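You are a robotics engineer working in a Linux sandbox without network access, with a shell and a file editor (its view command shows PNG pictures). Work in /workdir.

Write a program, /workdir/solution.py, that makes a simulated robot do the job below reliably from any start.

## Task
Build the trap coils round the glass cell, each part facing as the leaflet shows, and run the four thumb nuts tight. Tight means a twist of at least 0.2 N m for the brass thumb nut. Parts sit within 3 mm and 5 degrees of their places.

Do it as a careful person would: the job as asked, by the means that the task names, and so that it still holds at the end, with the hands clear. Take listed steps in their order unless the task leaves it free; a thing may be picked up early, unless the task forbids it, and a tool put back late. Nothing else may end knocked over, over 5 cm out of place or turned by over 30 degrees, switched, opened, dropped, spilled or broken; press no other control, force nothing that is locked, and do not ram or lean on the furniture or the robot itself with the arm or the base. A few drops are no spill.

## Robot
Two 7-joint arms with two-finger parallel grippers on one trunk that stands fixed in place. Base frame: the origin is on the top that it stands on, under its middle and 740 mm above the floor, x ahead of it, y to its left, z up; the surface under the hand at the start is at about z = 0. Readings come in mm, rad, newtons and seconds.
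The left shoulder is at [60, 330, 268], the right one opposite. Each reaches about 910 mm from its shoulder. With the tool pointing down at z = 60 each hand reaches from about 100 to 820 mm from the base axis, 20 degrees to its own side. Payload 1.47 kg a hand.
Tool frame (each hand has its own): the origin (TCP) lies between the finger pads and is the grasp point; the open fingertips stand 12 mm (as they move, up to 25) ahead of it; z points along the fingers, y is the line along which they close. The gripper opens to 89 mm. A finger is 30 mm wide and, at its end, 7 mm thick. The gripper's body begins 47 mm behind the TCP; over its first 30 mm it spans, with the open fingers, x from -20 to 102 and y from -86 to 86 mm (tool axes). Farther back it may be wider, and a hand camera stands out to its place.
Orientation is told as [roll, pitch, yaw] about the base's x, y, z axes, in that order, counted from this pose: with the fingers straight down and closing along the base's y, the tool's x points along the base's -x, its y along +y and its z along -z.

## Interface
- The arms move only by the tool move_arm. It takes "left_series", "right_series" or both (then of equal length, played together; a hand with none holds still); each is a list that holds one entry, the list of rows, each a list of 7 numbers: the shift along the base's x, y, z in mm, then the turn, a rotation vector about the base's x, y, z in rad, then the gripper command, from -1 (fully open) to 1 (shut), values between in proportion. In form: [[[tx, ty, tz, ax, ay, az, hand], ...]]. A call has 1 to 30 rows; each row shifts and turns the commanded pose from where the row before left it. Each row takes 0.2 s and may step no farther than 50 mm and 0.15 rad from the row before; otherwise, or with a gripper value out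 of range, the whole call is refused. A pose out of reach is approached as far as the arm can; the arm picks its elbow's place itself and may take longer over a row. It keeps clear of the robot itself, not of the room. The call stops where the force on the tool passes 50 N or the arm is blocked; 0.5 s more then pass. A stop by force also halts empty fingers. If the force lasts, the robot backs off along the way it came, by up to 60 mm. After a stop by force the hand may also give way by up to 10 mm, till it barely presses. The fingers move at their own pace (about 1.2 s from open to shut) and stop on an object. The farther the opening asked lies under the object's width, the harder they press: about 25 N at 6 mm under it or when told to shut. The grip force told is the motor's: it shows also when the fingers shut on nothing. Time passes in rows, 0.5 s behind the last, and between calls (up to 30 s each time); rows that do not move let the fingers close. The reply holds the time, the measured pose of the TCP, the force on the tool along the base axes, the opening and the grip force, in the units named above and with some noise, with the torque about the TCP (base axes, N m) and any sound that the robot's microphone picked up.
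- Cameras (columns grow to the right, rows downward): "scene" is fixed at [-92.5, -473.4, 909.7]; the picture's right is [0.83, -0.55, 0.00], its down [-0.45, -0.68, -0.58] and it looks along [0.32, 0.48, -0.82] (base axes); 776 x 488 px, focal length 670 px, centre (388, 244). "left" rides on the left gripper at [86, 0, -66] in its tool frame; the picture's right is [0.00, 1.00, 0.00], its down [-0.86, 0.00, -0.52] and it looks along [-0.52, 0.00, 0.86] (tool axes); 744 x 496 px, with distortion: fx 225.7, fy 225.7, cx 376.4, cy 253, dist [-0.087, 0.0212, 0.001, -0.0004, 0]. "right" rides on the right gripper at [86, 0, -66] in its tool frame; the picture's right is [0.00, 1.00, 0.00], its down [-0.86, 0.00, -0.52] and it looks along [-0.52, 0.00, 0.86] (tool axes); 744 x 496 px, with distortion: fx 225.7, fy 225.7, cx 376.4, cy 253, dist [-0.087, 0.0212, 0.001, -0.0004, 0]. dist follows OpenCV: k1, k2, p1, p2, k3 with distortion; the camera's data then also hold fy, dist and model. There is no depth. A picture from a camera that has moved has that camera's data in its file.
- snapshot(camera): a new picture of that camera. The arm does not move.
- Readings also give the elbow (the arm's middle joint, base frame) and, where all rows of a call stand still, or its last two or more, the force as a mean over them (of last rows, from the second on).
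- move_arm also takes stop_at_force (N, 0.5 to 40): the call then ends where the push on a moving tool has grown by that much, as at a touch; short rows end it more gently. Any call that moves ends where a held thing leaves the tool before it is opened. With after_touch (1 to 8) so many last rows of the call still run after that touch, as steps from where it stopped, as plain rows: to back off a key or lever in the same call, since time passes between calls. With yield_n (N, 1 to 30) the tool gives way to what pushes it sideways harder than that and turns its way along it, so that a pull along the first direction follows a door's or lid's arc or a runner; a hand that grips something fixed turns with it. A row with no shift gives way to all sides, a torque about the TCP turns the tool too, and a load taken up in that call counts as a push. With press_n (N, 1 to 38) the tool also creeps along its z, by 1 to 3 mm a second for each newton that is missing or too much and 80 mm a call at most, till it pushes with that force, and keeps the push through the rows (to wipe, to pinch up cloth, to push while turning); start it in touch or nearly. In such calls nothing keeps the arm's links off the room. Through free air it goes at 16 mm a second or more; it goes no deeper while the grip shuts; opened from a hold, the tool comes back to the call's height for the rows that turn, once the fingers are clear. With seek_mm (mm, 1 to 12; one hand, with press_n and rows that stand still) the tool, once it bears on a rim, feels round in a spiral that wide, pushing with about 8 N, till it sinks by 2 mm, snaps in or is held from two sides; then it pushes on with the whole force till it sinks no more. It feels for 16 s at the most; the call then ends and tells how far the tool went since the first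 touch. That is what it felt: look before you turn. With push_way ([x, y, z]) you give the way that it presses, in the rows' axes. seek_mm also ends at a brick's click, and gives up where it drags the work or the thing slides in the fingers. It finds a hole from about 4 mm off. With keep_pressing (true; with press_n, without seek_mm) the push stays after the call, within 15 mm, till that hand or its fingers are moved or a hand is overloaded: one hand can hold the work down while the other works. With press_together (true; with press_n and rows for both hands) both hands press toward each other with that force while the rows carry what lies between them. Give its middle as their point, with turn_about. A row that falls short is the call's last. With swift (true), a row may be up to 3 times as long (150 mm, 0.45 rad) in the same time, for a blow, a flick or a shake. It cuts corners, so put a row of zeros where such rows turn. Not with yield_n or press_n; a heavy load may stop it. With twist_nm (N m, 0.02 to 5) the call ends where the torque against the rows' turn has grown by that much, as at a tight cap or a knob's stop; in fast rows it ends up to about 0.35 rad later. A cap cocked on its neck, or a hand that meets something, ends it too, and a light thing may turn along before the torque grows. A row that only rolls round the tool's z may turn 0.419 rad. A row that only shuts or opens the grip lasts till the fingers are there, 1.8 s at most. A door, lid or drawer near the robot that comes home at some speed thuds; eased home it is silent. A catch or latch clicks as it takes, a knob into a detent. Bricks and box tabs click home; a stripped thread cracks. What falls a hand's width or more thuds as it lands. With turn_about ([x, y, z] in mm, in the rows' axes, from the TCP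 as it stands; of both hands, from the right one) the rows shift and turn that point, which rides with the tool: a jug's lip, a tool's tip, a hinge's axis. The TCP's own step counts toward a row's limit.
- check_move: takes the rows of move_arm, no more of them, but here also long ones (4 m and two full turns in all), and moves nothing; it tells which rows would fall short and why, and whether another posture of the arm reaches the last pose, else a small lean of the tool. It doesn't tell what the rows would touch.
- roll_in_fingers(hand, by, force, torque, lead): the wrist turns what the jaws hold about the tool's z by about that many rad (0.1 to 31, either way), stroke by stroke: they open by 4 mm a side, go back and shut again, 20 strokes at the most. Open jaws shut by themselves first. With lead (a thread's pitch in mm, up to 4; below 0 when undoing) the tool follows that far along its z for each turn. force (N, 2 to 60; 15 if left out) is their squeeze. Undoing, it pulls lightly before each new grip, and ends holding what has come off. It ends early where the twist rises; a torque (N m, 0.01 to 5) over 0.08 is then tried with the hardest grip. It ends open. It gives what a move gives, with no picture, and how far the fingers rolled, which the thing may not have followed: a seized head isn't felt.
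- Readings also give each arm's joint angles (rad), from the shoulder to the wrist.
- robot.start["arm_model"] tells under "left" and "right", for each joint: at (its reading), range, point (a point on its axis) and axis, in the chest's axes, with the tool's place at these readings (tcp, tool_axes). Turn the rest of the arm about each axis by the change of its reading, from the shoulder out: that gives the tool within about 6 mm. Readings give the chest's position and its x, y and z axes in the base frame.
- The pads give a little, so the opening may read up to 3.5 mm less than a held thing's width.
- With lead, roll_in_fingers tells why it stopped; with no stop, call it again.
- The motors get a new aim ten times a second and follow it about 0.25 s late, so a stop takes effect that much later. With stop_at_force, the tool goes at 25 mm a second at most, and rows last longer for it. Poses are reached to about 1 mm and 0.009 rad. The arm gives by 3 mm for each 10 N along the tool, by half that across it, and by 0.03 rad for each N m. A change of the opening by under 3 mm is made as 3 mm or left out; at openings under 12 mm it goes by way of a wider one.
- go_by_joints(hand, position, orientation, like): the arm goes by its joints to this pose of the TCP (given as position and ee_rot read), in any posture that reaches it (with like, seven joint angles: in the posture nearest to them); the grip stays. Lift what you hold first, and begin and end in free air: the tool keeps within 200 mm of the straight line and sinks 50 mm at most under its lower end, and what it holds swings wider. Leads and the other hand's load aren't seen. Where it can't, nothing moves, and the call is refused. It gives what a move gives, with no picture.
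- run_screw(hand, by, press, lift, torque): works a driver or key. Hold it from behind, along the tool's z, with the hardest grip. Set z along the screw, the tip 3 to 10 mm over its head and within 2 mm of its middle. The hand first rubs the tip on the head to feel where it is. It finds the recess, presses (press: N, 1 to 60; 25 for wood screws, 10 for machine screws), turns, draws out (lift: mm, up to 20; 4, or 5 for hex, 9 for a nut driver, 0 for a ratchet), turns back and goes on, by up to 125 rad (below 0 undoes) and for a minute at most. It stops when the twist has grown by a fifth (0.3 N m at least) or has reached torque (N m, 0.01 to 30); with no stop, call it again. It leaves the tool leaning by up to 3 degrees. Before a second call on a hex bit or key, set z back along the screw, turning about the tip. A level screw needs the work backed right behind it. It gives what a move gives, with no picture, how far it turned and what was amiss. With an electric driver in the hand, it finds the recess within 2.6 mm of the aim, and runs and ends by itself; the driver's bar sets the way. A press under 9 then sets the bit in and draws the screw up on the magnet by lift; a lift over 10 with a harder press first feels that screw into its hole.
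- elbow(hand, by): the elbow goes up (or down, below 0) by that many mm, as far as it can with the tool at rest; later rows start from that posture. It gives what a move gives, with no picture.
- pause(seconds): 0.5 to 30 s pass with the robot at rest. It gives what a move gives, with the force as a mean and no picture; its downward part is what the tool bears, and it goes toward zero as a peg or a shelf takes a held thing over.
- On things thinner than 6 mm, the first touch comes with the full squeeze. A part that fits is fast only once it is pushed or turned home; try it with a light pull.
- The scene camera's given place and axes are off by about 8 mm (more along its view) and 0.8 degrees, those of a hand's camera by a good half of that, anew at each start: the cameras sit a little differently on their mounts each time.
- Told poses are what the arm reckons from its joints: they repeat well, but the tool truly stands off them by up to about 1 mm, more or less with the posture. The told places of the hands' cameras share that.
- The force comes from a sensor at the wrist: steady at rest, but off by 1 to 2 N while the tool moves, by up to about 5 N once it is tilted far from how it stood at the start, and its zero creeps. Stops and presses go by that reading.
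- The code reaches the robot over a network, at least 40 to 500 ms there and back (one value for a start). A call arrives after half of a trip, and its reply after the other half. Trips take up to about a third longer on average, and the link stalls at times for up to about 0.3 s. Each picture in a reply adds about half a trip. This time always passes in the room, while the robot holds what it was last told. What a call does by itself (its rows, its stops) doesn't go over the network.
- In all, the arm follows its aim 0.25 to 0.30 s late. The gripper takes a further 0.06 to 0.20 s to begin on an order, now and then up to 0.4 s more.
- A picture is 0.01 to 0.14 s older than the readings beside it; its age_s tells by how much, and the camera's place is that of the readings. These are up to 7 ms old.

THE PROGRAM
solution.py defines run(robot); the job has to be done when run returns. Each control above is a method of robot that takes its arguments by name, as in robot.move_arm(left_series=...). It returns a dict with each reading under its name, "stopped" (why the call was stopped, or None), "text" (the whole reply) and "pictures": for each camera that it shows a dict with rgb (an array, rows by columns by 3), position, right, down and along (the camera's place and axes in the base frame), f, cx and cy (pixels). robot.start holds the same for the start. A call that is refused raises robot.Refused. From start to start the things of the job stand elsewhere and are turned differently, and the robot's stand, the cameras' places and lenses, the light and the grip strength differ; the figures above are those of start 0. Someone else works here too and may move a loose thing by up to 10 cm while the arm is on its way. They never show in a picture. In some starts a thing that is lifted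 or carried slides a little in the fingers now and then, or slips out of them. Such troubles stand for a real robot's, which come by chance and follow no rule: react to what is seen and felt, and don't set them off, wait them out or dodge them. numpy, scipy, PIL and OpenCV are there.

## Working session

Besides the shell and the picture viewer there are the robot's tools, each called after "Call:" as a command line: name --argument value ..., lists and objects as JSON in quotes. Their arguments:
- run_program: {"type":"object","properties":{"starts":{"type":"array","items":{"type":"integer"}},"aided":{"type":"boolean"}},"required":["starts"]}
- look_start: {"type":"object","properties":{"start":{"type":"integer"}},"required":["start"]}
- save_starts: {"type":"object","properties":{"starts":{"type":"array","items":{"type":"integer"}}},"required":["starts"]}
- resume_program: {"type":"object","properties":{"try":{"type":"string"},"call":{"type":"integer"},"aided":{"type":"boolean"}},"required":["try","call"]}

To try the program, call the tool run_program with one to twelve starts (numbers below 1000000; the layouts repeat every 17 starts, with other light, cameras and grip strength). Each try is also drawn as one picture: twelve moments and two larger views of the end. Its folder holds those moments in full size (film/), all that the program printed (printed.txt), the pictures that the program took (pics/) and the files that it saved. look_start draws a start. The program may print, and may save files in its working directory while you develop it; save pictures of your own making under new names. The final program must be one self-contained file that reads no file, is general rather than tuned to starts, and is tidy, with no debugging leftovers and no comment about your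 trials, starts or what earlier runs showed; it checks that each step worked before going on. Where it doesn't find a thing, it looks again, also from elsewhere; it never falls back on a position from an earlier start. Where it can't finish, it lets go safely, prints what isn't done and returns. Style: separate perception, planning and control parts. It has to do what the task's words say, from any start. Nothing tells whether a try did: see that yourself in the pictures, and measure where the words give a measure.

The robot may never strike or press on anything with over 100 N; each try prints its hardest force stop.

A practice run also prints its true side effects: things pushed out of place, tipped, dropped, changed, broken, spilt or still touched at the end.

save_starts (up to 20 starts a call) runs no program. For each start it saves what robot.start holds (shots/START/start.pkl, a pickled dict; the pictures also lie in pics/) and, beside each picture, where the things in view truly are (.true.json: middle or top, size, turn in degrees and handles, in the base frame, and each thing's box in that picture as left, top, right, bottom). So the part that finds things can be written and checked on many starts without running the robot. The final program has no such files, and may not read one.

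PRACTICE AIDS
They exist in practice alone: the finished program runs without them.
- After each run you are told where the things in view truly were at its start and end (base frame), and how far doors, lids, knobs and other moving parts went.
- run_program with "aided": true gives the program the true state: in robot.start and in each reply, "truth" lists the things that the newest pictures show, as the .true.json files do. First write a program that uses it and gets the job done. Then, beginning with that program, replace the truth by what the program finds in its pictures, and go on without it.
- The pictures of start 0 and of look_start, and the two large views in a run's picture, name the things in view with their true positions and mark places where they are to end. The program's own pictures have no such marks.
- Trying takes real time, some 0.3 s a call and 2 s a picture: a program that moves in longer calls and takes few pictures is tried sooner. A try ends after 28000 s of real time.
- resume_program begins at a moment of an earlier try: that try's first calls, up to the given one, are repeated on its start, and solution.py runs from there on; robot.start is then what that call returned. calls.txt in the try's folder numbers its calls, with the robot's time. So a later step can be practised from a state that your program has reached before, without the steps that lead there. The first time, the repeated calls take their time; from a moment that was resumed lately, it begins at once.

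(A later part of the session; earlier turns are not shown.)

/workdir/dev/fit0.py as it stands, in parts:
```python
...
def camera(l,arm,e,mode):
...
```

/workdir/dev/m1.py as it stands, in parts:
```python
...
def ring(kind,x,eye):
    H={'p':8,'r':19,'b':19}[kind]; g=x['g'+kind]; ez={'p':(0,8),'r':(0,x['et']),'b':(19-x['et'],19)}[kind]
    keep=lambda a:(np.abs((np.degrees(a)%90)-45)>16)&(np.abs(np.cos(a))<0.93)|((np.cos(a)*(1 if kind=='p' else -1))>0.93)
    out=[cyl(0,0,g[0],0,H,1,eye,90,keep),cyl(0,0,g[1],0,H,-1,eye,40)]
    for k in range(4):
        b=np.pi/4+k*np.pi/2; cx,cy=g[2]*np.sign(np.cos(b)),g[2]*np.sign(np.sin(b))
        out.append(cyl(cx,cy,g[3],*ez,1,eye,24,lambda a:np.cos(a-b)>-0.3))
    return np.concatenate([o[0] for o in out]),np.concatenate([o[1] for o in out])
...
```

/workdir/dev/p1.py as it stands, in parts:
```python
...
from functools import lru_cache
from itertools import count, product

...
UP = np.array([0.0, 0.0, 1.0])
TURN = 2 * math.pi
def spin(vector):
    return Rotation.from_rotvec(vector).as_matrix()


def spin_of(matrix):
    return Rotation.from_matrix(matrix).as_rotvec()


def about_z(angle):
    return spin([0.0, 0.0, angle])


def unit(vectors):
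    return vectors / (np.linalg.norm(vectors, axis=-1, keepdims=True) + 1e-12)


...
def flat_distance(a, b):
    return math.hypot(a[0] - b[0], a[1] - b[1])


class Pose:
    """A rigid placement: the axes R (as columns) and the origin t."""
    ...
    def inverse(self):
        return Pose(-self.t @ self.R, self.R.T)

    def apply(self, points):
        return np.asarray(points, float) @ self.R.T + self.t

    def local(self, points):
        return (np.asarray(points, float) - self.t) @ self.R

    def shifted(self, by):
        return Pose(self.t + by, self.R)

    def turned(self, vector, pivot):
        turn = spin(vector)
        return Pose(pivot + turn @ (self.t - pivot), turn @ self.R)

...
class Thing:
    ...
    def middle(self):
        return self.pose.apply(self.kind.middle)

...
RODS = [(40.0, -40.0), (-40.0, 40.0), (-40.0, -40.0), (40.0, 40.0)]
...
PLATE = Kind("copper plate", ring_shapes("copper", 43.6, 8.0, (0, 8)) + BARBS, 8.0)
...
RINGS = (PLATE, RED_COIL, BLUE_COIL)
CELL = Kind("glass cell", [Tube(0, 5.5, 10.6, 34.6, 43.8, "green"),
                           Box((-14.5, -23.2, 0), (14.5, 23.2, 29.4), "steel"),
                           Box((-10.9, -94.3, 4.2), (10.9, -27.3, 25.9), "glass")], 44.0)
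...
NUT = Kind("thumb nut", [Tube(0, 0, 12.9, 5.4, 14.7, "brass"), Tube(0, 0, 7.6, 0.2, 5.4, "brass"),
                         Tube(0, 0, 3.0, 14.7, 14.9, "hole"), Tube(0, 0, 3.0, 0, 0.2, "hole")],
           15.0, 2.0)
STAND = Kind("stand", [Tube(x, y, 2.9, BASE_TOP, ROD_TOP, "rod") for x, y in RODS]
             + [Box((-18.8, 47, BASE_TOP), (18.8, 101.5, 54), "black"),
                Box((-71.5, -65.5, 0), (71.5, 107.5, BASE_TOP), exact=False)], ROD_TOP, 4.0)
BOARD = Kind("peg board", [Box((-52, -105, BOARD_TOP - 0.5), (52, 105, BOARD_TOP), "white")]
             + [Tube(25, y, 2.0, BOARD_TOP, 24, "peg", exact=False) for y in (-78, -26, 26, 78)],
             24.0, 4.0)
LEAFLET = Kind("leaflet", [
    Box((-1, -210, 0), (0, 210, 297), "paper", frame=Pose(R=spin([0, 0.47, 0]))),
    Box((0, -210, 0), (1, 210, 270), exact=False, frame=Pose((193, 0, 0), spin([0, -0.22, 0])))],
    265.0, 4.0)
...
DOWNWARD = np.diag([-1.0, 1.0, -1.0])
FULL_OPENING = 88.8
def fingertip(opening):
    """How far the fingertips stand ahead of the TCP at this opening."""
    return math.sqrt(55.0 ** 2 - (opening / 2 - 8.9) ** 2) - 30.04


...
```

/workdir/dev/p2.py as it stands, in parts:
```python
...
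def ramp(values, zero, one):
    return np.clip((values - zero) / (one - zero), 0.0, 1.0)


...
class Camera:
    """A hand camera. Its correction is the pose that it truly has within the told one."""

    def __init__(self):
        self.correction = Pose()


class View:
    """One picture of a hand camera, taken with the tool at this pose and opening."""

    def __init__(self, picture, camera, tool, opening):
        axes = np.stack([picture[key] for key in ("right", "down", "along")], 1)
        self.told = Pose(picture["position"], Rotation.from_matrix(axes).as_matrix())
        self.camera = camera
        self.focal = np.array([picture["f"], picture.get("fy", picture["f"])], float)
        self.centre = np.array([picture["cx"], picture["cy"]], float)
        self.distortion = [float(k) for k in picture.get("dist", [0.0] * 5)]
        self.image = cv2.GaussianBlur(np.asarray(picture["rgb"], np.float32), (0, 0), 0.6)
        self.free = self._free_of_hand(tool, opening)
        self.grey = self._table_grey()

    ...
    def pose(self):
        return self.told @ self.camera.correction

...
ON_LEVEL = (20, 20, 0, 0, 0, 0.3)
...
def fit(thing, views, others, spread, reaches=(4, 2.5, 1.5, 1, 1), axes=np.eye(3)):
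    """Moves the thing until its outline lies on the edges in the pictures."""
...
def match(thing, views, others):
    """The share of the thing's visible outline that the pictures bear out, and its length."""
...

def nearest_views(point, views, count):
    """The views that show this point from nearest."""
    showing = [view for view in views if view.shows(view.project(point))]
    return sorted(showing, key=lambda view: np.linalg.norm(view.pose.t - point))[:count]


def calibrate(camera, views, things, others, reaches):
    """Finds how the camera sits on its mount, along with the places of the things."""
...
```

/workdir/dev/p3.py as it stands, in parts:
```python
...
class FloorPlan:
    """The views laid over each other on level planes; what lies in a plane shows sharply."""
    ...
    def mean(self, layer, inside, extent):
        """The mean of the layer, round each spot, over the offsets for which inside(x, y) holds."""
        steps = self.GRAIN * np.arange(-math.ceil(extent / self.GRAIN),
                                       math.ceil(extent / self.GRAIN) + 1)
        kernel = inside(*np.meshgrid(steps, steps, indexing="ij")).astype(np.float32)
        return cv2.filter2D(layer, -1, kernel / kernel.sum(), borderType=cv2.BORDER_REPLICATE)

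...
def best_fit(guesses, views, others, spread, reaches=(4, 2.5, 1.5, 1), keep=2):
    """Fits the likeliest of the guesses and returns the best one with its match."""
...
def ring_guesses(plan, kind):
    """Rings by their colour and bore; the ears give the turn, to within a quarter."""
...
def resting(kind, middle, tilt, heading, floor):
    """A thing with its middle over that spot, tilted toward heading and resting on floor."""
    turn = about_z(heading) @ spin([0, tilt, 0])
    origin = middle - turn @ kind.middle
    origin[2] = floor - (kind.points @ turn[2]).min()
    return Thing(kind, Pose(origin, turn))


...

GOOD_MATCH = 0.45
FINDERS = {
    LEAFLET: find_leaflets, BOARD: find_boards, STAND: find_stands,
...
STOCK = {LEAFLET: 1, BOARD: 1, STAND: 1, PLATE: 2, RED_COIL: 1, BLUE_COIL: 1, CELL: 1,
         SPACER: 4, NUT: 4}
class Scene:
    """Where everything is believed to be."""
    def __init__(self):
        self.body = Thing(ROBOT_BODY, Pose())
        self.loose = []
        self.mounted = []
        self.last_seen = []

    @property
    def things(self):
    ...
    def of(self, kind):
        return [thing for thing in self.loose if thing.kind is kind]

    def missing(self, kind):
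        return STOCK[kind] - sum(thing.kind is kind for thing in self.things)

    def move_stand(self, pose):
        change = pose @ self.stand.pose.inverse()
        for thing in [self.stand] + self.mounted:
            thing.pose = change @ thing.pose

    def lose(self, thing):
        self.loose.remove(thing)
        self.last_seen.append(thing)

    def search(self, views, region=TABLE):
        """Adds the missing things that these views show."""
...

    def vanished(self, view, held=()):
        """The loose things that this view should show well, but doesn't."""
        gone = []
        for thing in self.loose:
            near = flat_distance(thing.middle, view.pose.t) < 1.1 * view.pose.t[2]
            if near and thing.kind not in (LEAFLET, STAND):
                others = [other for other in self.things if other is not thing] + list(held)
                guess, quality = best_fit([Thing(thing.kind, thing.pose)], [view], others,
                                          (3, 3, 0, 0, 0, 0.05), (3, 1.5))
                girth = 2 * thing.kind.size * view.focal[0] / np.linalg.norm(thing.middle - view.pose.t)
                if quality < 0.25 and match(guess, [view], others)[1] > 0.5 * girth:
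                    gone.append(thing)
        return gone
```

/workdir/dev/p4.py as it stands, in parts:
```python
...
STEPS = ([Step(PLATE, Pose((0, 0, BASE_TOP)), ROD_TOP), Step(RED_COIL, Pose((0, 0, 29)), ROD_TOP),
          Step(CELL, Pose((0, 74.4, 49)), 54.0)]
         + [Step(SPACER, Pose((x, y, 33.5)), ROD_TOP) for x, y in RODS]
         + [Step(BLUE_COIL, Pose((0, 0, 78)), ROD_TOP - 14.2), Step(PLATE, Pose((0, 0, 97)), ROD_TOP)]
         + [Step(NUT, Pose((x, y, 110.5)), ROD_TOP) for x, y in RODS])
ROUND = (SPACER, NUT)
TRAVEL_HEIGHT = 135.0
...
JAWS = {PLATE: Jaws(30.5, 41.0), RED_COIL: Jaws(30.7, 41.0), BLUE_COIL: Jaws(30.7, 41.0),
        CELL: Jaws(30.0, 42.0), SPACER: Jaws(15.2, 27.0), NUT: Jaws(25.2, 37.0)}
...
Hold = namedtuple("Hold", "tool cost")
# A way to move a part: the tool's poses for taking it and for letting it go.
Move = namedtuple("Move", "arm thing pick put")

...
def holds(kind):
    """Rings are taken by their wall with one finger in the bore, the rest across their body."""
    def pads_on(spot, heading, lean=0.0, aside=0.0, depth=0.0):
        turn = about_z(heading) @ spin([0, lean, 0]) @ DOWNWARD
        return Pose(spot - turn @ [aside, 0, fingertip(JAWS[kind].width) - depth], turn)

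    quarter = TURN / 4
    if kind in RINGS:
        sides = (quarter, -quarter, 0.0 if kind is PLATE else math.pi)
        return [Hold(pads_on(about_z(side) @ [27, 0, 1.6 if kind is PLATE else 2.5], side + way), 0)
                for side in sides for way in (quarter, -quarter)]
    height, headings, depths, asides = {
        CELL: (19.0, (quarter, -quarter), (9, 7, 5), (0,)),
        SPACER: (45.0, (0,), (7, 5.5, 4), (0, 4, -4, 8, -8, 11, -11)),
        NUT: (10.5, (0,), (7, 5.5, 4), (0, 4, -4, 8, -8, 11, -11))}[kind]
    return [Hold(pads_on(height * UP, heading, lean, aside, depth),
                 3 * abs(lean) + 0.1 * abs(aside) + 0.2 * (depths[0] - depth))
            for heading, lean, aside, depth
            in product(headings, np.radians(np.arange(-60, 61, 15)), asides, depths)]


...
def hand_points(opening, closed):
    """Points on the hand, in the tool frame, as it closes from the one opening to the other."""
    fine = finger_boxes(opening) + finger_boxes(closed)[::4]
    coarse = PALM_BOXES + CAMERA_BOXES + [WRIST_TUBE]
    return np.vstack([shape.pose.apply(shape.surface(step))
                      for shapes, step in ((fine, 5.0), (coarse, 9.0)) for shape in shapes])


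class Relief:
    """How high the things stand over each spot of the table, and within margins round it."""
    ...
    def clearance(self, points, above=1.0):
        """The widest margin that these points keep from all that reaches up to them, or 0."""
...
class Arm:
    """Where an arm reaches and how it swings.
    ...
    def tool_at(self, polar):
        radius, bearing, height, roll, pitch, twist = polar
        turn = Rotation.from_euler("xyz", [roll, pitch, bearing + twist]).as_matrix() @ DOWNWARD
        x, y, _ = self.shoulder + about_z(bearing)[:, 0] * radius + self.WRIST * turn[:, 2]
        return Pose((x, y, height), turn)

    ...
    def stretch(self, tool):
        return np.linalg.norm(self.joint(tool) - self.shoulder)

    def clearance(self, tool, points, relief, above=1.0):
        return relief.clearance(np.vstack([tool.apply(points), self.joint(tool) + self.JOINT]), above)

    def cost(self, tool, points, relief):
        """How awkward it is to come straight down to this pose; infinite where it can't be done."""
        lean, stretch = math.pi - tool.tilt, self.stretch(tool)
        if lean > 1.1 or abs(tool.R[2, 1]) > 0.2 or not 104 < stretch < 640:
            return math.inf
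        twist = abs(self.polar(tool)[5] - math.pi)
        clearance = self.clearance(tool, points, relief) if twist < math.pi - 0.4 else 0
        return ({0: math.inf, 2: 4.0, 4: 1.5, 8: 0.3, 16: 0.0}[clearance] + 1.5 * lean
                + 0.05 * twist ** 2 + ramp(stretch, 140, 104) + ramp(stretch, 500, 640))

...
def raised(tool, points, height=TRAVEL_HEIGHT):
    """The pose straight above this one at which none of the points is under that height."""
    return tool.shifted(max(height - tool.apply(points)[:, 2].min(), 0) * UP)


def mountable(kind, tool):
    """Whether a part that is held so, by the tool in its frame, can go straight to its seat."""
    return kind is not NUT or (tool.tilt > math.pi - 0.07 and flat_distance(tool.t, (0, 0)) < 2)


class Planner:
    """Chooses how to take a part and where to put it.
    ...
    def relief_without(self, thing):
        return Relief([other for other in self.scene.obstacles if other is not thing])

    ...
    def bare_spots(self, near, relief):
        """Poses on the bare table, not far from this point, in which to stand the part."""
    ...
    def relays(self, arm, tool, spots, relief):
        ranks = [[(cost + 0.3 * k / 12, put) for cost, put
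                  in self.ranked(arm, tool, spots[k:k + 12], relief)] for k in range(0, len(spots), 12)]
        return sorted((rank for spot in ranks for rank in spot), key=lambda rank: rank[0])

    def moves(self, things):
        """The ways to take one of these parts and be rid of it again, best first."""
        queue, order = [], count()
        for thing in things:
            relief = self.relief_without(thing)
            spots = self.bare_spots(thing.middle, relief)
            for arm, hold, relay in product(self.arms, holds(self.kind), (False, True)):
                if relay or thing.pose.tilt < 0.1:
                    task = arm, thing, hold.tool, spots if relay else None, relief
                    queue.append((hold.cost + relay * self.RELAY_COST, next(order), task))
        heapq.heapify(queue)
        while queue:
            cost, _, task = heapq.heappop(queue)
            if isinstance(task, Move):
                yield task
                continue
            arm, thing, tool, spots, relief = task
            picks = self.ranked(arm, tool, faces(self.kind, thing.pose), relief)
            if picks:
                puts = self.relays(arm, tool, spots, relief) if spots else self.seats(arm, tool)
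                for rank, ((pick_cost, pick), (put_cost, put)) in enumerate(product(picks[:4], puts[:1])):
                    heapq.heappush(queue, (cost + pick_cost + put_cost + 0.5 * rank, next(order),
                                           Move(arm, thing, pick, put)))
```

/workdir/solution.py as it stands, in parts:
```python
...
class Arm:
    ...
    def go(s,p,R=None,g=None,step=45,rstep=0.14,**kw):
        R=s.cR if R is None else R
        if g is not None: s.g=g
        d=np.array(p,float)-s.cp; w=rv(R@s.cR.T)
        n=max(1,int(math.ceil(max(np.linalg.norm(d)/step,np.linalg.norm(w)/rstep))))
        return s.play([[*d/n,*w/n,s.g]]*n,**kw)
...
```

View /workdir/pics/t.png

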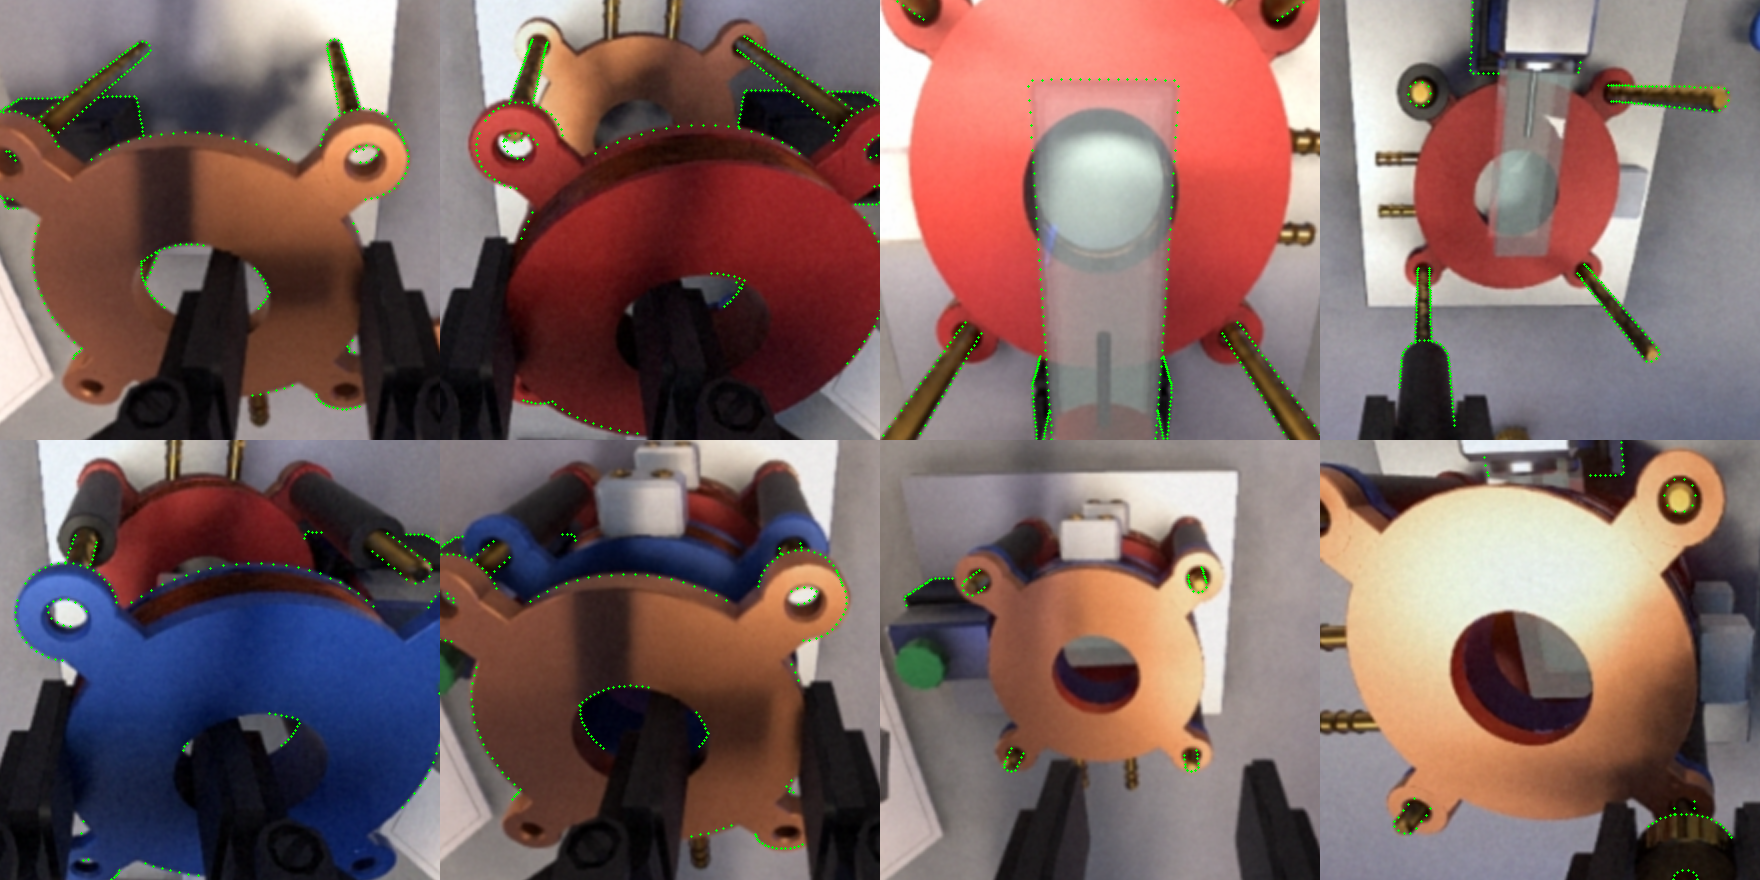

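```bash
cd /workdir/dev && python3 - <<'E'
s=open('p2.py').read()
s=s.replace('''    """A hand camera. Its correction is the pose that it truly has within the told one."""

    def __init__(self):
        self.correction = Pose()
''','''    """A hand camera.

    Its correction is the pose that it truly has within the told one; its shift brings what its
    arm reckons into line with what the other arm does.
    """

    def __init__(self):
        self.correction = Pose()
        self.shift = np.zeros(3)
''')
s=s.replace('''        self.camera = camera
        self.focal''','''        self.camera, self.tool = camera, tool
        self.focal''')
s=s.replace("return self.told @ self.camera.correction","return (self.told @ self.camera.correction).shifted(self.camera.shift)")
s=s.replace('''def nearest_views(''','''def refit(thing, views, others, tight, loose, axes=np.eye(3)):
    """The thing fitted within the tight spread, unless the loose one is clearly better."""
    others = [other for other in others if other is not thing]
    near, far = Thing(thing.kind, thing.pose), Thing(thing.kind, thing.pose)
    fit(near, views, others, tight, (2.5, 1.5, 1, 1), axes)
    fit(far, views, others, loose, (10, 7, 4, 2.5, 1.5, 1, 1), axes)
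    near_match, far_match = match(near, views, others)[0], match(far, views, others)[0]
    return (far, far_match) if far_match > near_match + 0.12 else (near, near_match)


def nearest_views(''')
s+='''

def reading_offset(views):
    """How far the tool stands, level, off its reading, where the camera's told place is right."""
    rows = np.vstack([np.hstack([view.tool.R, np.eye(3)[:, :2]]) for view in views])
    gaps = np.concatenate([view.told.t - view.tool.t for view in views])
    return np.append(np.linalg.lstsq(rows, gaps, rcond=None)[0][3:], 0.0)
'''
open('p2.py','w').write(s)

s=open('p3.py').read()
s=s[:s.index('    def vanished(')]+'''    def review(self, view, spot):
        """Updates the parts round this spot from a close view, and loses those that have gone."""
        for thing in list(self.loose):
            away = flat_distance(thing.middle, spot)
            if thing.kind not in (LEAFLET, STAND, BOARD) and away < 160:
                others = [other for other in self.things if other is not thing]
                guess, quality = best_fit([Thing(thing.kind, thing.pose)], [view], others,
                                          (4, 4, 0, 0, 0, 0.1), (5, 3, 1.5, 1, 1))
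                girth = 2 * thing.kind.size * view.focal[0] / np.linalg.norm(thing.middle - view.pose.t)
                if quality > FAIR_MATCH and away < 90:
                    thing.pose = guess.pose
                elif away < 1 or (quality < POOR_MATCH and match(guess, [view], others)[1] > girth / 2):
                    self.lose(thing)
'''
s=s.replace("GOOD_MATCH = 0.45\n","GOOD_MATCH, FAIR_MATCH, POOR_MATCH = 0.43, 0.35, 0.25\n")
open('p3.py','w').write(s)

s=open('p4.py').read()
s=s.replace('''# A way to move a part: the tool's poses for taking it and for letting it go.
Move = namedtuple("Move", "arm thing pick put")''','''# A way to move a part: the tool's pose in its frame, for taking it and for letting it go.
Move = namedtuple("Move", "arm thing hold pick put seats")''')
s=s.replace('''        return [Hold(pads_on(about_z(side) @ [27, 0, 1.6 if kind is PLATE else 2.5], side + way), 0)
                for side in sides for way in (quarter, -quarter)]
''','''        tips = {0.0: 1.6, 0.17: 4.2} if kind is PLATE else {0.0: 2.5, 0.17: 11.0}
        return [Hold(pads_on(about_z(side + aside) @ [27, 0, tips[abs(lean)]], side + aside + way, lean),
                     12 * abs(lean) + 6 * abs(aside))
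                for side, aside, way, lean
                in product(sides, (0.0, 0.15, -0.15), (quarter, -quarter), (0.0, 0.17, -0.17))]
''')
s=s.replace('''        clearance = self.clearance(tool, points, relief) if twist < math.pi - 0.4 else 0
        return ({0: math.inf, 2: 4.0, 4: 1.5, 8: 0.3, 16: 0.0}[clearance] + 1.5 * lean
                + 0.05 * twist ** 2 + ramp(stretch, 140, 104) + ramp(stretch, 500, 640))''','''        clearance = self.clearance(tool, points, relief) if twist < math.pi - 0.2 else 0
        return ({0: math.inf, 2: 4.0, 4: 1.5, 8: 0.3, 16: 0.0}[clearance] + 1.5 * lean
                + 0.05 * twist ** 2 + 3 * ramp(twist, 2.6, 2.95)
                + ramp(stretch, 140, 104) + ramp(stretch, 500, 640))''')
s=s.replace("Move(arm, thing, pick, put)))","Move(arm, thing, tool, pick, put, not spots)))")
s=s.replace('''def mountable(''','''def aligned(tool, load, pose):
    """The tool's pose, near this one, that brings its load to that pose, or a like-looking one."""
    part = tool @ load.pose
    if load.kind in ROUND:
        turn = unit(np.cross(part.axis, UP)) * part.tilt
    else:
        turn = spin_of(pose.R @ part.R.T)
    return tool.turned(turn, part.t).shifted(pose.t - part.t)


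def mountable(''')
open('p4.py','w').write(s)
E
cat > p5.py <<'E'

# =============================================================================================
# Control: one hand
# =============================================================================================

class Setback(Exception):
    """A step went wrong in a way that another attempt may mend."""


def rows_between(start, poses, opening, step, turn_step):
    """The rows that lead from start through these poses."""
    rows, command = [], float(np.clip(1 - 2 * opening / FULL_OPENING, -1, 1))
    for pose in poses:
        shift, turn = pose.t - start.t, spin_of(pose.R @ start.R.T)
        parts = max(1, math.ceil(max(np.linalg.norm(shift) / step, np.linalg.norm(turn) / turn_step)))
        rows += [[*map(float, shift / parts), *map(float, turn / parts), command]] * parts
        start = pose
    return rows


class Hand:
    """One arm with its gripper and camera. Its load is a Thing placed in the tool frame."""

    def __init__(self, robot, name):
        self.robot, self.name = robot, name
        self.arm, self.camera = Arm(1 if name == "left" else -1), Camera()
        self.offset = np.zeros(3)
        self.load = None
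        self._read(robot.start)
        self.aim, self.asked = self.tool, self.opening

    def _read(self, reply):
        def value(key):
            return reply[f"{self.name}_{key}"]

        turn = Rotation.from_euler("xyz", value("ee_rot")).as_matrix() @ DOWNWARD
        self.tool = Pose(value("position") + self.offset, turn)
        self.opening, self.force = value("gripper_width"), np.array(value("ft_force"))
        self.twist = math.pi + self.arm.side * value("joint angles")[6]
        self.stopped = reply.get("stopped")

    def correct_readings(self, by):
        self.offset = self.offset + by
        self.tool, self.aim = self.tool.shifted(by), self.aim.shifted(by)

    @property
    def holding(self):
        return self.load is not None and self.opening > JAWS[self.load.kind].width - 7

    @property
    def carried(self):
        return Thing(self.load.kind, self.tool @ self.load.pose)

    def points(self, opening=None):
        """Points on the hand and its load, in the tool frame, as it goes to that opening."""
        now = round(self.opening)
        points = hand_points(max(now, opening or 0), min(now, opening or now))
        return points if self.load is None else np.vstack([points, self.load.points])

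    def follow(self, poses, step=48.0, **options):
        """Moves through the poses. Tells whether it got to the end without a stop."""
        rows = rows_between(self.aim, poses, self.asked, step, 0.148)
        for first in range(0, len(rows), 30):
            batch = rows[first:first + 30]
            self._read(self.robot.move_arm(**{f"{self.name}_series": [batch]}, **options))
            for row in batch:
                self.aim = Pose(self.aim.t + row[:3], spin(row[3:6]) @ self.aim.R)
            astray = (np.linalg.norm(self.aim.t - self.tool.t) > 5
                      or np.linalg.norm(spin_of(self.aim.R @ self.tool.R.T)) > 0.05)
            if self.stopped or astray:
                self.aim = self.tool
                return False
        return True

    def shift(self, by, **options):
        return self.follow([self.aim.shifted(by)], **options)

    def lower(self, height, step=5.0, force=5.0):
        """Goes straight down to that height of the TCP. Tells whether it touched nothing."""
        return self.shift((height - self.aim.t[2]) * UP, step=step, stop_at_force=force)

    def grip(self, opening):
        self.asked = opening
        self.follow([self.aim])

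    def settle(self, goal, keys, within=0.3):
        """Goes to a pose so closely that the key points, in the tool frame, are within so much.

        The joints stick a little, so each correction is made along with a dip from above.
        """
        self.follow([goal], step=5.0, stop_at_force=6.0)
        for _ in range(6):
            misses = goal.apply(keys) - self.tool.apply(keys)
            if self.stopped or np.hypot(*misses.T[:2]).max() < within:
                break
            turn = 0.7 * spin_of(goal.R @ self.tool.R.T)
            aim = self.aim.turned(turn, self.tool.apply(keys).mean(axis=0))
            aim = aim.shifted(0.7 * misses.mean(axis=0) * [1, 1, 0])
            self.follow([aim.shifted(4 * UP), aim])
        return not self.stopped

    def look(self):
        self.follow([self.aim])
        picture = self.robot.snapshot(camera=self.name)["pictures"][self.name]
        return View(picture, self.camera, self.tool, self.opening)

    def reaches(self, poses, opening):
        """Asks the robot whether it can go through the poses, as far as one question allows."""
        rows = np.array(rows_between(self.aim, poses, opening, math.inf, math.inf))[:30]
        lengths, turns = [np.cumsum(np.linalg.norm(part, axis=1)) for part in np.hsplit(rows[:, :6], 2)]
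        rows = rows[(lengths < 3900) & (turns < 1.95 * TURN)]
        answer = self.robot.check_move(**{f"{self.name}_series": [rows.tolist()]})
        return not any("fall short" in key for key in answer)

    def roll(self, by, torque, lead):
        """Turns what is between the jaws, stroke by stroke. Tells how far, and whether it is tight."""
        reply = self.robot.roll_in_fingers(hand=self.name, by=by, force=15, torque=torque, lead=lead)
        self._read(reply)
        self.aim, self.asked, self.load = self.tool, self.opening, None
        return reply.get("fingers rolled", 0.0), "torque asked for" in (self.stopped or "")
E
cat > p6.py <<'E'

# =============================================================================================
# Control: getting about and looking
# =============================================================================================

# Places of the left hand's TCP and its yaw for the first look; the right hand mirrors them.
SURVEY = [(400, 150, 0), (300, 110, 90), (280, 150, 180), (330, 480, 200), (330, 480, 270),
          (420, 450, -15)]
SURVEY_HEIGHT = 300.0


def upright_tool(x, y, z, yaw):
    return Pose((x, y, z), about_z(yaw) @ DOWNWARD)


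class Workplace:
    """The two hands and what they know of the table. One works while the other is parked."""

    def __init__(self, robot):
        self.hands = [Hand(robot, "left"), Hand(robot, "right")]
        self.scene = Scene()
        self.parked = []

    def rise(self, hand, height=TRAVEL_HEIGHT):
        lift = raised(hand.aim, hand.points(), height).t - hand.aim.t
        if lift[2] > 2:
            hand.shift(lift, step=20.0)

    def route(self, hand, goal, opening=None):
        points = hand.points(opening)
        return hand.arm.route(raised(hand.aim, points), hand.twist, goal, points,
                              Relief(self.scene.obstacles))

    def travel(self, hand, goal, opening=None):
        """Goes straight up and then round to a goal at travel height."""
        self.use(hand)
        self.rise(hand)
        route = self.route(hand, goal, opening)
        if route is None:
            raise Setback(f"the {hand.name} hand has no clear way")
        hand.asked = opening or hand.asked
        if not hand.follow(route):
            raise Setback(f"the {hand.name} hand was stopped on its way")

    def park(self, hand):
        if hand not in self.parked:
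            self.rise(hand)
            route = self.route(hand, hand.arm.tool_at([340, 0.66 * hand.arm.side, SURVEY_HEIGHT,
                                                       0, 0, math.pi]))
            if route is None or not hand.follow(route):
                raise Setback(f"the {hand.name} hand can't be parked")
            self.parked.append(hand)

    def use(self, hand):
        for other in self.hands:
            if other is not hand:
                self.park(other)
        self.parked = [other for other in self.parked if other is not hand]

    def views_from(self, hand, poses):
        """Pictures from those of the poses that the hand can get to."""
        views = []
        for pose in poses:
            try:
                self.travel(hand, pose, FULL_OPENING)
                views.append(hand.look())
            except Setback as setback:
                print(f"One view is left out: {setback}.")
        return views

    def overview(self, shift=0.0):
        views = []
        for hand in self.hands:
            side = hand.arm.side
            views += self.views_from(hand, [
                upright_tool(x + shift, side * (y + shift), SURVEY_HEIGHT, side * math.radians(yaw))
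                for x, y, yaw in SURVEY])
        return views

    def poses_round(self, hand, spot, height, out, twists):
        """Upright poses round a spot, each that far out on its camera's side, or as near as may be."""
        relief, points = Relief(self.scene.obstacles), hand_points(FULL_OPENING, FULL_OPENING)
        bearing = hand.arm.polar(upright_tool(*spot, 0))[1]
        poses = []
        for twist in sorted(twists, reverse=hand.twist > math.pi):
            x, y, _ = spot - out * about_z(bearing + twist)[:, 0]
            polar = hand.arm.polar(upright_tool(x, y, height, bearing + twist))
            for inward, rise in product((0, 60, 120), (0, 60, 130)):
                pose = hand.arm.tool_at(np.clip(polar + [-inward, 0, rise, 0, 0, 0],
                                                [200, -3, 0, 0, 0, 0.6], [600, 3, 400, 0, 0, 5.7]))
                if hand.arm.cost(pose.shifted(-15 * UP), points, relief) < 3:
                    poses.append(pose)
                    break
        return poses

    def survey(self):
        """Finds everything on the table, and how each camera sits on its hand."""
        for hand in self.hands:
            self.rise(hand, SURVEY_HEIGHT - 12)
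        views = self.overview()
        plan = FloorPlan(views)
        rings = [ring for kind in RINGS for ring in ring_guesses(plan, kind)]
        for hand in self.hands:
            calibrate(hand.camera, [view for view in views if view.camera is hand.camera],
                      [Thing(ring.kind, ring.pose) for ring in rings], [], (6, 4, 3, 2, 1.5, 1, 1))
        self.scene.search(views)
        if any(self.scene.missing(kind) for kind in STOCK):
            self.scene.search(views + self.overview(shift=-50.0))
        if self.scene.stand is None:
            raise Setback("the stand is not to be seen")
        for index, hand in enumerate(reversed(self.hands)):
            self.gauge(hand, [view for view in views if view.camera is hand.camera], index == 0)

    def gauge(self, hand, views, first):
        """Refines a camera's mount from close over the stand, and agrees on the stand's place."""
        scene = self.scene
        poses = self.poses_round(hand, scene.stand.pose.t, 170.0, 0.0, (0.8, 2.4, 3.9, 5.5))
        close = self.views_from(hand, poses)
        marks = [Thing(thing.kind, thing.pose) for thing in scene.loose if thing.kind in RINGS]
        stand = Thing(STAND, scene.stand.pose)
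        calibrate(hand.camera, views + close, marks + [stand], [], (2, 1.5, 1, 1))
        fit(stand, close or views, marks, ON_LEVEL, (1.5, 1))
        if first:
            scene.move_stand(stand.pose)
        elif flat_distance(stand.pose.t, scene.stand.pose.t) < 3:
            hand.camera.shift = scene.stand.pose.t - stand.pose.t
        hand.correct_readings(reading_offset(views + close) + hand.camera.shift)

    def look_round(self, spot):
        """Looks for the missing things round a spot, from three sides."""
        spot = np.array([spot[0], spot[1], 0.0])
        hand = min(self.hands, key=lambda hand: (flat_distance(hand.arm.shoulder, spot)
                                                 + 200 * (hand in self.parked)))
        views = self.views_from(hand, self.poses_round(hand, spot, 220.0, 50.0, (1.1, 3.1, 5.2)))
        if views:
            self.scene.search(views, (spot[0] - 220, spot[0] + 220, spot[1] - 220, spot[1] + 220))

    def find(self, kind):
        """The loose parts of a kind. Whatever has gone from its place is looked for first."""
        scene = self.scene
        for thing in [thing for thing in scene.last_seen if thing not in scene.sought]:
            if scene.missing(thing.kind):
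                scene.sought.append(thing)
                self.look_round(thing.middle)
        for shift in (0.0, -50.0):
            if not scene.of(kind):
                scene.search(self.overview(shift))
        return scene.of(kind)


# =============================================================================================
# Control: the job
# =============================================================================================

LOOK_HEIGHT = 75.0
NUT_PITCH = 1.0
NUT_TORQUE = 0.3
NUT_RUN = 5.8 * TURN
ATTEMPTS = 8
# Offsets at which a part that has landed on a rim is tried again.
FEELERS = [np.zeros(3)] + [radius * about_z(k * TURN / ways)[:, 0]
                           for radius, ways in ((1.3, 6), (2.5, 9)) for k in range(ways)]


def key_points(kind):
    """The points of a part that have to meet the rods or the cradle."""
    if kind in RINGS:
        return np.array([(x, y, 0.0) for x, y in RODS])
    return np.array([(0, -23, 0), (0, 23, 0)] if kind is CELL else [(0, 0, 0)], float)


class Builder:
    """Goes through the leaflet's steps and checks each one."""

    def __init__(self, robot):
        self.place = Workplace(robot)
        self.scene, self.hands = self.place.scene, self.place.hands
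        self.done = []

    def hand_of(self, arm):
        return next(hand for hand in self.hands if hand.arm is arm)

    def build(self):
        self.place.survey()
        for step in STEPS:
            self.persist(lambda: self.mount(step), step)
            self.done.append(step)
        for step in STEPS[-len(RODS):]:
            self.persist(lambda: self.retighten(step), step)

    def persist(self, action, step):
        """Repeats an action till it tells that it is done."""
        for _ in range(ATTEMPTS):
            try:
                self.free_hands(step)
                if action():
                    return
            except Setback as setback:
                print(f"{step.kind.name.capitalize()}: {setback}.")
        raise Setback(f"all attempts with a {step.kind.name} failed")

    def mount(self, step):
        """Takes a part for this step. Tells whether it went to its seat."""
        things = self.place.find(step.kind)
        if not things:
            raise Setback("none is to be seen")
        move = self.choose(Planner([hand.arm for hand in self.hands], self.scene, step), things)
        hand = self.hand_of(move.arm)
        self.take(hand, move)
        if not move.seats:
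            self.set_down(hand, move.put)
            return False
        self.insert(hand, step, self.present(hand, step, move.put))
        if step.kind is NUT:
            self.run_down(hand, step)
        self.let_go(hand, JAWS[step.kind].opening)
        self.confirm(hand, step)
        return True

    def choose(self, planner, things):
        """The best move for which there are clear routes and which the robot says it can make."""
        opening = JAWS[planner.kind].opening
        for move in islice(planner.moves(things), 40):
            hand = self.hand_of(move.arm)
            self.place.use(hand)
            self.place.rise(hand)
            laden = np.vstack([planner.points, move.hold.local(planner.kind.points)])
            above = [raised(move.pick, planner.points), raised(move.pick, laden), raised(move.put, laden)]
            fetch = self.place.route(hand, above[0], opening)
            bring = fetch and hand.arm.route(above[1], math.pi, above[2], laden,
                                             planner.relief_without(move.thing))
            if bring and hand.reaches(thinned(fetch, 12) + [move.pick, above[1]]
                                      + thinned(bring, 12) + [move.put], opening):
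                return move
        raise Setback("there is no way to take it")

    def take(self, hand, move):
        """Looks at the part once more from close by, and takes it."""
        thing, jaws = move.thing, JAWS[move.thing.kind]
        points = hand_points(jaws.opening, jaws.width)
        self.place.travel(hand, raised(move.pick, points), jaws.opening)
        if not hand.lower(raised(move.pick, points, LOOK_HEIGHT).t[2]):
            self.scene.lose(thing)
            raise Setback("something is in the hand's way")
        thing.pose = move.pick @ move.hold.inverse()
        self.scene.review(hand.look(), thing.middle)
        if any(lost not in self.scene.sought for lost in self.scene.last_seen):
            raise Setback("things are no longer where they were")
        pick = thing.pose @ move.hold
        others = [other for other in self.scene.obstacles if other is not thing]
        if not hand.arm.clearance(pick, points, Relief(others)):
            raise Setback("there is no room for the fingers")
        tips = np.array([(x, 0, fingertip(jaws.width)) for x in (-15, 15)])
        hand.settle(raised(pick, points, thing.points[:, 2].max() + 3), tips, 0.4)
        hand.lower(pick.t[2] + 3)
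        hand.lower(pick.t[2], step=1.5)
        if hand.tool.t[2] > pick.t[2] + 2:
            self.scene.lose(thing)
            raise Setback("the fingers came down on something")
        hand.grip(0.0)
        if abs(hand.opening - jaws.width) > 4:
            hand.grip(jaws.opening)
            self.scene.lose(thing)
            raise Setback("the fingers didn't close on it")
        self.scene.loose.remove(thing)
        held = hand.tool.inverse() @ thing.pose
        held.t[1] = move.hold.inverse().t[1]
        hand.load = Thing(thing.kind, held)
        self.place.rise(hand)
        self.check_grip(hand)

    def check_grip(self, hand):
        if hand.load is not None and not hand.holding:
            self.scene.last_seen.append(resting(hand.load.kind, hand.carried.middle, 0, 0, 0))
            hand.load = None
            raise Setback("it slipped out of the fingers")

    def carry(self, hand, put):
        """Brings the load over that pose and measures how it lies in the fingers."""
        try:
            self.place.travel(hand, raised(put, hand.points()))
        finally:
            self.check_grip(hand)
        view = hand.look()
        self.check_grip(hand)
        depth = 0.1 if hand.load.kind in ROUND else 2.0
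        part, quality = refit(hand.carried, [view], [], (2, 0.3, depth, 0.003, 0.003, 0.03),
                              (10, 1, 10, 0.03, 0.3, 0.1), hand.tool.R)
        if quality > POOR_MATCH:
            hand.load.pose = hand.tool.inverse() @ part.pose
        return view, quality

    def present(self, hand, step, put):
        """Holds the load over its seat and measures both. Gives the tool's pose for seating it."""
        view, quality = self.carry(hand, put)
        scene = self.scene
        stand, shown = refit(scene.stand, [view], scene.things + [hand.carried],
                             (0.06, 0.06, 0, 0, 0, 0.001), (10, 10, 0, 0, 0, 0.1))
        if shown > POOR_MATCH:
            scene.move_stand(stand.pose)
        put = aligned(hand.tool, hand.load, scene.stand.pose @ step.seat)
        planner = Planner([hand.arm], scene, step)
        if (quality < POOR_MATCH or not mountable(step.kind, hand.load.pose.inverse())
                or not hand.arm.clearance(put, hand_points(JAWS[step.kind].opening, JAWS[step.kind].width),
                                          planner.seat_relief, -0.5)):
            raise Setback("it has shifted in the fingers")
        return put

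    def insert(self, hand, step, put):
        """Feels the load onto the rods or into the cradle, and slides it down to its seat."""
        keys = hand.load.pose.apply(key_points(step.kind))
        seated = put.t[2]
        entry = seated + step.entry - step.seat.t[2]
        for offset in FEELERS:
            hand.settle(put.shifted(offset + (entry + 3 - seated) * UP), keys)
            hand.lower(max(entry - 6, seated - 2), step=1.5, force=4.0)
            self.check_grip(hand)
            if hand.tool.t[2] < entry - 1.3:
                break
            hand.shift(4 * UP)
        else:
            raise Setback("it doesn't go on")
        for _ in range(4):
            if hand.tool.t[2] > seated + 5:
                hand.lower(seated + 4, force=7.0)
            if seated + 1.2 < hand.tool.t[2] <= seated + 5:
                hand.lower(seated - 2, step=1.5, force=4.0)
            self.check_grip(hand)
            if hand.tool.t[2] < seated + 2:
                return
            hand.shift(np.append(np.clip(0.15 * hand.force[:2], -1, 1), 2.0))
        raise Setback("it sticks on its way down")

    def nut_tool(self, hand, step, height):
        """The upright tool on a nut whose underside is at that height, at the hand's present yaw."""
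        seat = self.scene.stand.pose.apply(step.seat.t)
        return upright_tool(seat[0], seat[1], height + 5 + fingertip(JAWS[NUT].width),
                            hand.tool.yaw + math.pi)

    def run_down(self, hand, step):
        """Screws the nut that rests on its rod down till it is tight."""
        rolled = 0.0
        while rolled < 1.8 * NUT_RUN:
            more, tight = hand.roll(2 * TURN, NUT_TORQUE, NUT_PITCH)
            rolled += more
            if tight:
                return
            if hand.stopped or more < 1:
                break
            height = step.seat.t[2] - NUT_PITCH * min(rolled, NUT_RUN) / TURN
            hand.settle(self.nut_tool(hand, step, height), [(0, 0, 20)])
        self.scene.last_seen.append(resting(NUT, hand.tool.t, 0, 0, 0))
        raise Setback("it doesn't get tight")

    def let_go(self, hand, opening):
        hand.grip(opening)
        hand.load = None
        self.place.rise(hand)

    def confirm(self, hand, step):
        """Checks in a picture that the part sits on its seat."""
        seat = self.scene.stand.pose @ step.seat
        if step.kind is NUT:
            seat = seat.shifted(-NUT_PITCH * NUT_RUN / TURN * UP)
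        hand.shift(25 * UP)
        part, quality = refit(Thing(step.kind, seat), [hand.look()], self.scene.things,
                              (1, 1, 0.3, 0, 0, 0.02), (5, 5, 10, 0.1, 0.1, 0.1))
        self.scene.mounted.append(Thing(step.kind, seat))

    def retighten(self, step):
        """Tries a nut once more, now that all four are on."""
        planner = Planner([hand.arm for hand in self.hands], self.scene, step)
        tool = holds(NUT)[0].tool
        return True

    def set_down(self, hand, put):
        """Stands the load on the table and lets it go."""
        kind = hand.load.kind
        spot = put @ hand.load.pose
        spot = Pose(spot.t * [1, 1, 0], about_z(spot.yaw))
        self.carry(hand, put)
        put = aligned(hand.tool, hand.load, spot)
        hand.follow([raised(put, hand.points())])
        if hand.lower(put.t[2] + 8):
            hand.lower(put.t[2] - 4, step=1.5, force=3.0)
        self.check_grip(hand)
        self.scene.loose.append(resting(kind, hand.carried.middle, 0, spot.yaw, 0))
        self.let_go(hand, JAWS[kind].opening)

    def free_hands(self, step):
        """Puts down on a bare spot whatever a hand still holds."""
        for hand in self.hands:
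            self.check_grip(hand)
            if hand.load is not None:
                self.place.rise(hand)
                planner = Planner([hand.arm], self.scene, step)
                relief = Relief(self.scene.obstacles)
                puts = planner.relays(hand.arm, hand.load.pose.inverse().shifted(3 * UP),
                                      planner.bare_spots(hand.tool.t, relief), relief)
                if not puts:
                    raise Setback("there is no place to put it down")
                self.set_down(hand, puts[0][1])

    def stand_back(self):
        for hand in self.hands:
            self.place.park(hand)


def run(robot):
    builder = Builder(robot)
    try:
        builder.build()
        print("The trap coils are built and the four thumb nuts are tight.")
    except (Setback, robot.Refused) as reason:
        left = ", ".join(step.kind.name for step in STEPS[len(builder.done):])
        print(f"Not finished, since {reason}. Still to be done: {left}.")
    builder.stand_back()
E
python3 - <<'E'
import re
s=open('/workdir/dev/p1.py').read().replace("import count, product","import count, islice, product"); open('/workdir/dev/p1.py','w').write(s)
s=open('/workdir/dev/p3.py').read().replace("        self.last_seen = []\n","        self.last_seen = []\n        self.sought = []\n"); open('/workdir/dev/p3.py','w').write(s)
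s=open('/workdir/dev/p4.py').read().replace('''def aligned(''','''def thinned(route, most):
    """At most so many poses of a route, with its last one."""
    return route[::-math.ceil(len(route) / most)][::-1]


def aligned('''); open('/workdir/dev/p4.py','w').write(s)
E
cat > dbg.py <<'E'


# ---- debug hooks (development only)
import pickle, time, functools, sys, os
np.set_printoptions(precision=2, suppress=True, linewidth=200)
_LOG = open('log.txt', 'w'); _ST = {'clock': 0.0, 'n': 0, 'calls': 0}
def _say(*a): print(f"{_ST['clock']:7.1f} c{_ST['calls']}", *a, file=_LOG, flush=True)
def _wrap(cls, name, after=None, before=None):
    f = getattr(cls, name) if cls else globals()[name]
    @functools.wraps(f)
    def g(*a, **k):
        b = before(*a, **k) if before else None
        r = f(*a, **k)
        if after: after(r, b, *a, **k)
        return r
    setattr(cls, name, g) if cls else globals().__setitem__(name, g)
_print = print
def print(*a, **k):
    if 'file' not in k: _say('PRINT', *a); a = (f"{_ST['clock']:.0f}",) + a
    _print(*a, **k)
class _Robot:
    def __init__(s, r): s.r = r; s.start = r.start; s.Refused = r.Refused
    def __getattr__(s, n):
        def call(**k):
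            try: rep = getattr(s.r, n)(**k)
            except s.r.Refused as e: _say('REFUSED', n, e); raise
            _ST['calls'] += 1; _ST['clock'] = rep.get('clock', _ST['clock']); _ST['rep'] = rep
            if n == 'snapshot': _ST['pic'] = rep['pictures'][k['camera']]
            if n == 'check_move' and any('fall' in x for x in rep): _say('CHECK', [v for x, v in rep.items() if 'fall' in x])
            if n != 'snapshot' and n != 'check_move':
                odd = {x: v for x, v in rep.items() if not x.startswith(('left', 'right', 'chest')) and x not in ('arm_model', 'truth', 'clock', 'text', 'stopped', 'pictures', 'taken')}
                if odd or (rep.get('stopped') and 'stop_at_force' not in k): _say('  reply', n, rep.get('stopped'), odd)
            return rep
        return call
def _state(h): return f"{h.name[0]} p{h.tool.t} F{h.force} w{h.opening} tw{h.twist:.2f}" + (' STOP' if h.stopped else '')
def _look(v, b, h):
    p = dict(_ST['pic']); p['rgb'] = cv2.imencode('.png', p['rgb'])[1]; v.index = _ST['n']; _ST['n'] += 1
    os.makedirs('views', exist_ok=True)
    sc = _ST['b'].scene
    pickle.dump(dict(pic=p, name=h.name, tool=(h.tool.t, h.tool.R), opening=h.opening, corr=(h.camera.correction.t, h.camera.correction.R), shift=h.camera.shift,
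                     load=h.load and (h.load.kind.name, h.load.pose.t, h.load.pose.R), loose=[(t.kind.name, t.pose.t, t.pose.R) for t in sc.loose],
                     mounted=[(t.kind.name, t.pose.t, t.pose.R) for t in sc.mounted]), open(f'views/{v.index}.pkl', 'wb'))
    _say(f'  view {v.index}', _state(h))
_wrap(Hand, 'look', _look)
_wrap(Hand, 'lower', lambda r, b, h, z, **k: _say(f'  lower {z:.1f}', _state(h)))
_wrap(Hand, 'grip', lambda r, b, h, w: _say(f'  grip {w}', _state(h)))
_wrap(Hand, 'roll', lambda r, b, h, *a: _say('  roll', r, _state(h), 'tilt', round(math.pi - h.tool.tilt, 3)))
_wrap(Hand, 'settle', lambda r, b, h, goal, keys, *a: _say('  settle', _ST['calls'] - b, f"miss {np.hypot(*(goal.apply(keys) - h.tool.apply(keys)).T[:2]).max():.2f}", _state(h)), lambda *a: _ST['calls'])
def _refit(r, b, thing, views, others, tight, loose, axes=None):
    ax = thing.pose.R if axes is None else axes
    _say(f'  refit {thing.kind.name} q{r[1]:.2f} d{(r[0].pose.t - thing.pose.t) @ ax} r{spin_of(r[0].pose.R @ thing.pose.R.T) @ ax * 1000}')
_wrap(None, 'refit', _refit)
def _review(r, b, sc, view, spot):
    _say('  review', ' | '.join(f"{t.kind.name} {'LOST' if t not in sc.loose else (t.middle - m)[:2]} q{match(t, [view], sc.things)[0]:.2f}" for t, m in b if flat_distance(m, spot) < 160))
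_wrap(Scene, 'review', _review, lambda sc, *a: [(t, t.middle) for t in sc.loose if t.kind in JAWS])
def _search(r, b, sc, views, *a):
    _say('SEARCH', [v.index for v in views], ' | '.join(f"{t.kind.name} {t.middle.round()} t{math.degrees(t.pose.tilt):.0f}" for t in sc.loose if t not in b), 'MISSING', [k.name for k in STOCK if sc.missing(k)])
_wrap(Scene, 'search', _search, lambda sc, *a: list(sc.loose))
_wrap(Workplace, 'gauge', lambda r, b, w, h, *a: _say('GAUGE', h.name, h.camera.correction.t, spin_of(h.camera.correction.R) * 1000, 'shift', h.camera.shift, 'offset', h.offset, 'stand', w.scene.stand.pose.t, math.degrees(w.scene.stand.pose.yaw)))
_wrap(Builder, 'choose', lambda m, b, *a: _say('MOVE', m.thing.kind.name, m.thing.middle, 'arm', m.arm.side, 'seat' if m.seats else f'relay {m.put.t}', 'lean', round(180 - math.degrees(m.pick.tilt)), round(180 - math.degrees(m.put.tilt)), f'twist {m.arm.polar(m.pick)[5]:.1f} {m.arm.polar(m.put)[5]:.1f} D{m.arm.stretch(m.pick):.0f}'))
_wrap(Builder, 'insert', None, lambda b, h, step, put: _say(f'INSERT {step.kind.name} seated {put.t} entry {put.t[2] + step.entry - step.seat.t[2]:.1f}'))
_wrap(Builder, '__init__', lambda r, b, s, robot: _ST.update(b=s))
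_run = run
def run(robot):
    cv2.setNumThreads(1)
    _run(_Robot(robot))
    _say('END cpu', round(time.process_time()))
E
cat > build.sh <<'E'
#!/bin/sh
# usage: build.sh [extra files]; no argument gives the clean solution
cd /workdir/dev; (for i in 1 2 3 4 5 6; do cat p$i.py; [ $i = 6 ] || echo; done; for f in "$@"; do cat $f; done) > ../solution.py; python3 -m py_compile ../solution.py && rm -rf ../__pycache__ && wc -l ../solution.py
E
sh build.sh dbg.py; OMP_NUM_THREADS=1 python3 t7.py 0 12; python3 -m pyflakes ../solution.py 2>&1 | head
```

```text
1797 ../solution.py
0 5s
     spacer [ 399. -336.    8.] R clear[16, 16] lean[60, 30] D364 RELAY [ 405. -375.   29.] 
     thumb nut [ 235. -307.   10.] R clear[8, 16] lean[43, 0] D144 RELAY [ 330. -390.    8.] 
12 5s
     glass cell [190. 437.  22.] L clear[16, 16] lean[15, 15] D128  
     thumb nut [ 293. -160.   11.] L clear[8, 16] lean[43, 0] D335 RELAY [300. -75.   7.] 
python3.13: No module named pyflakes
```

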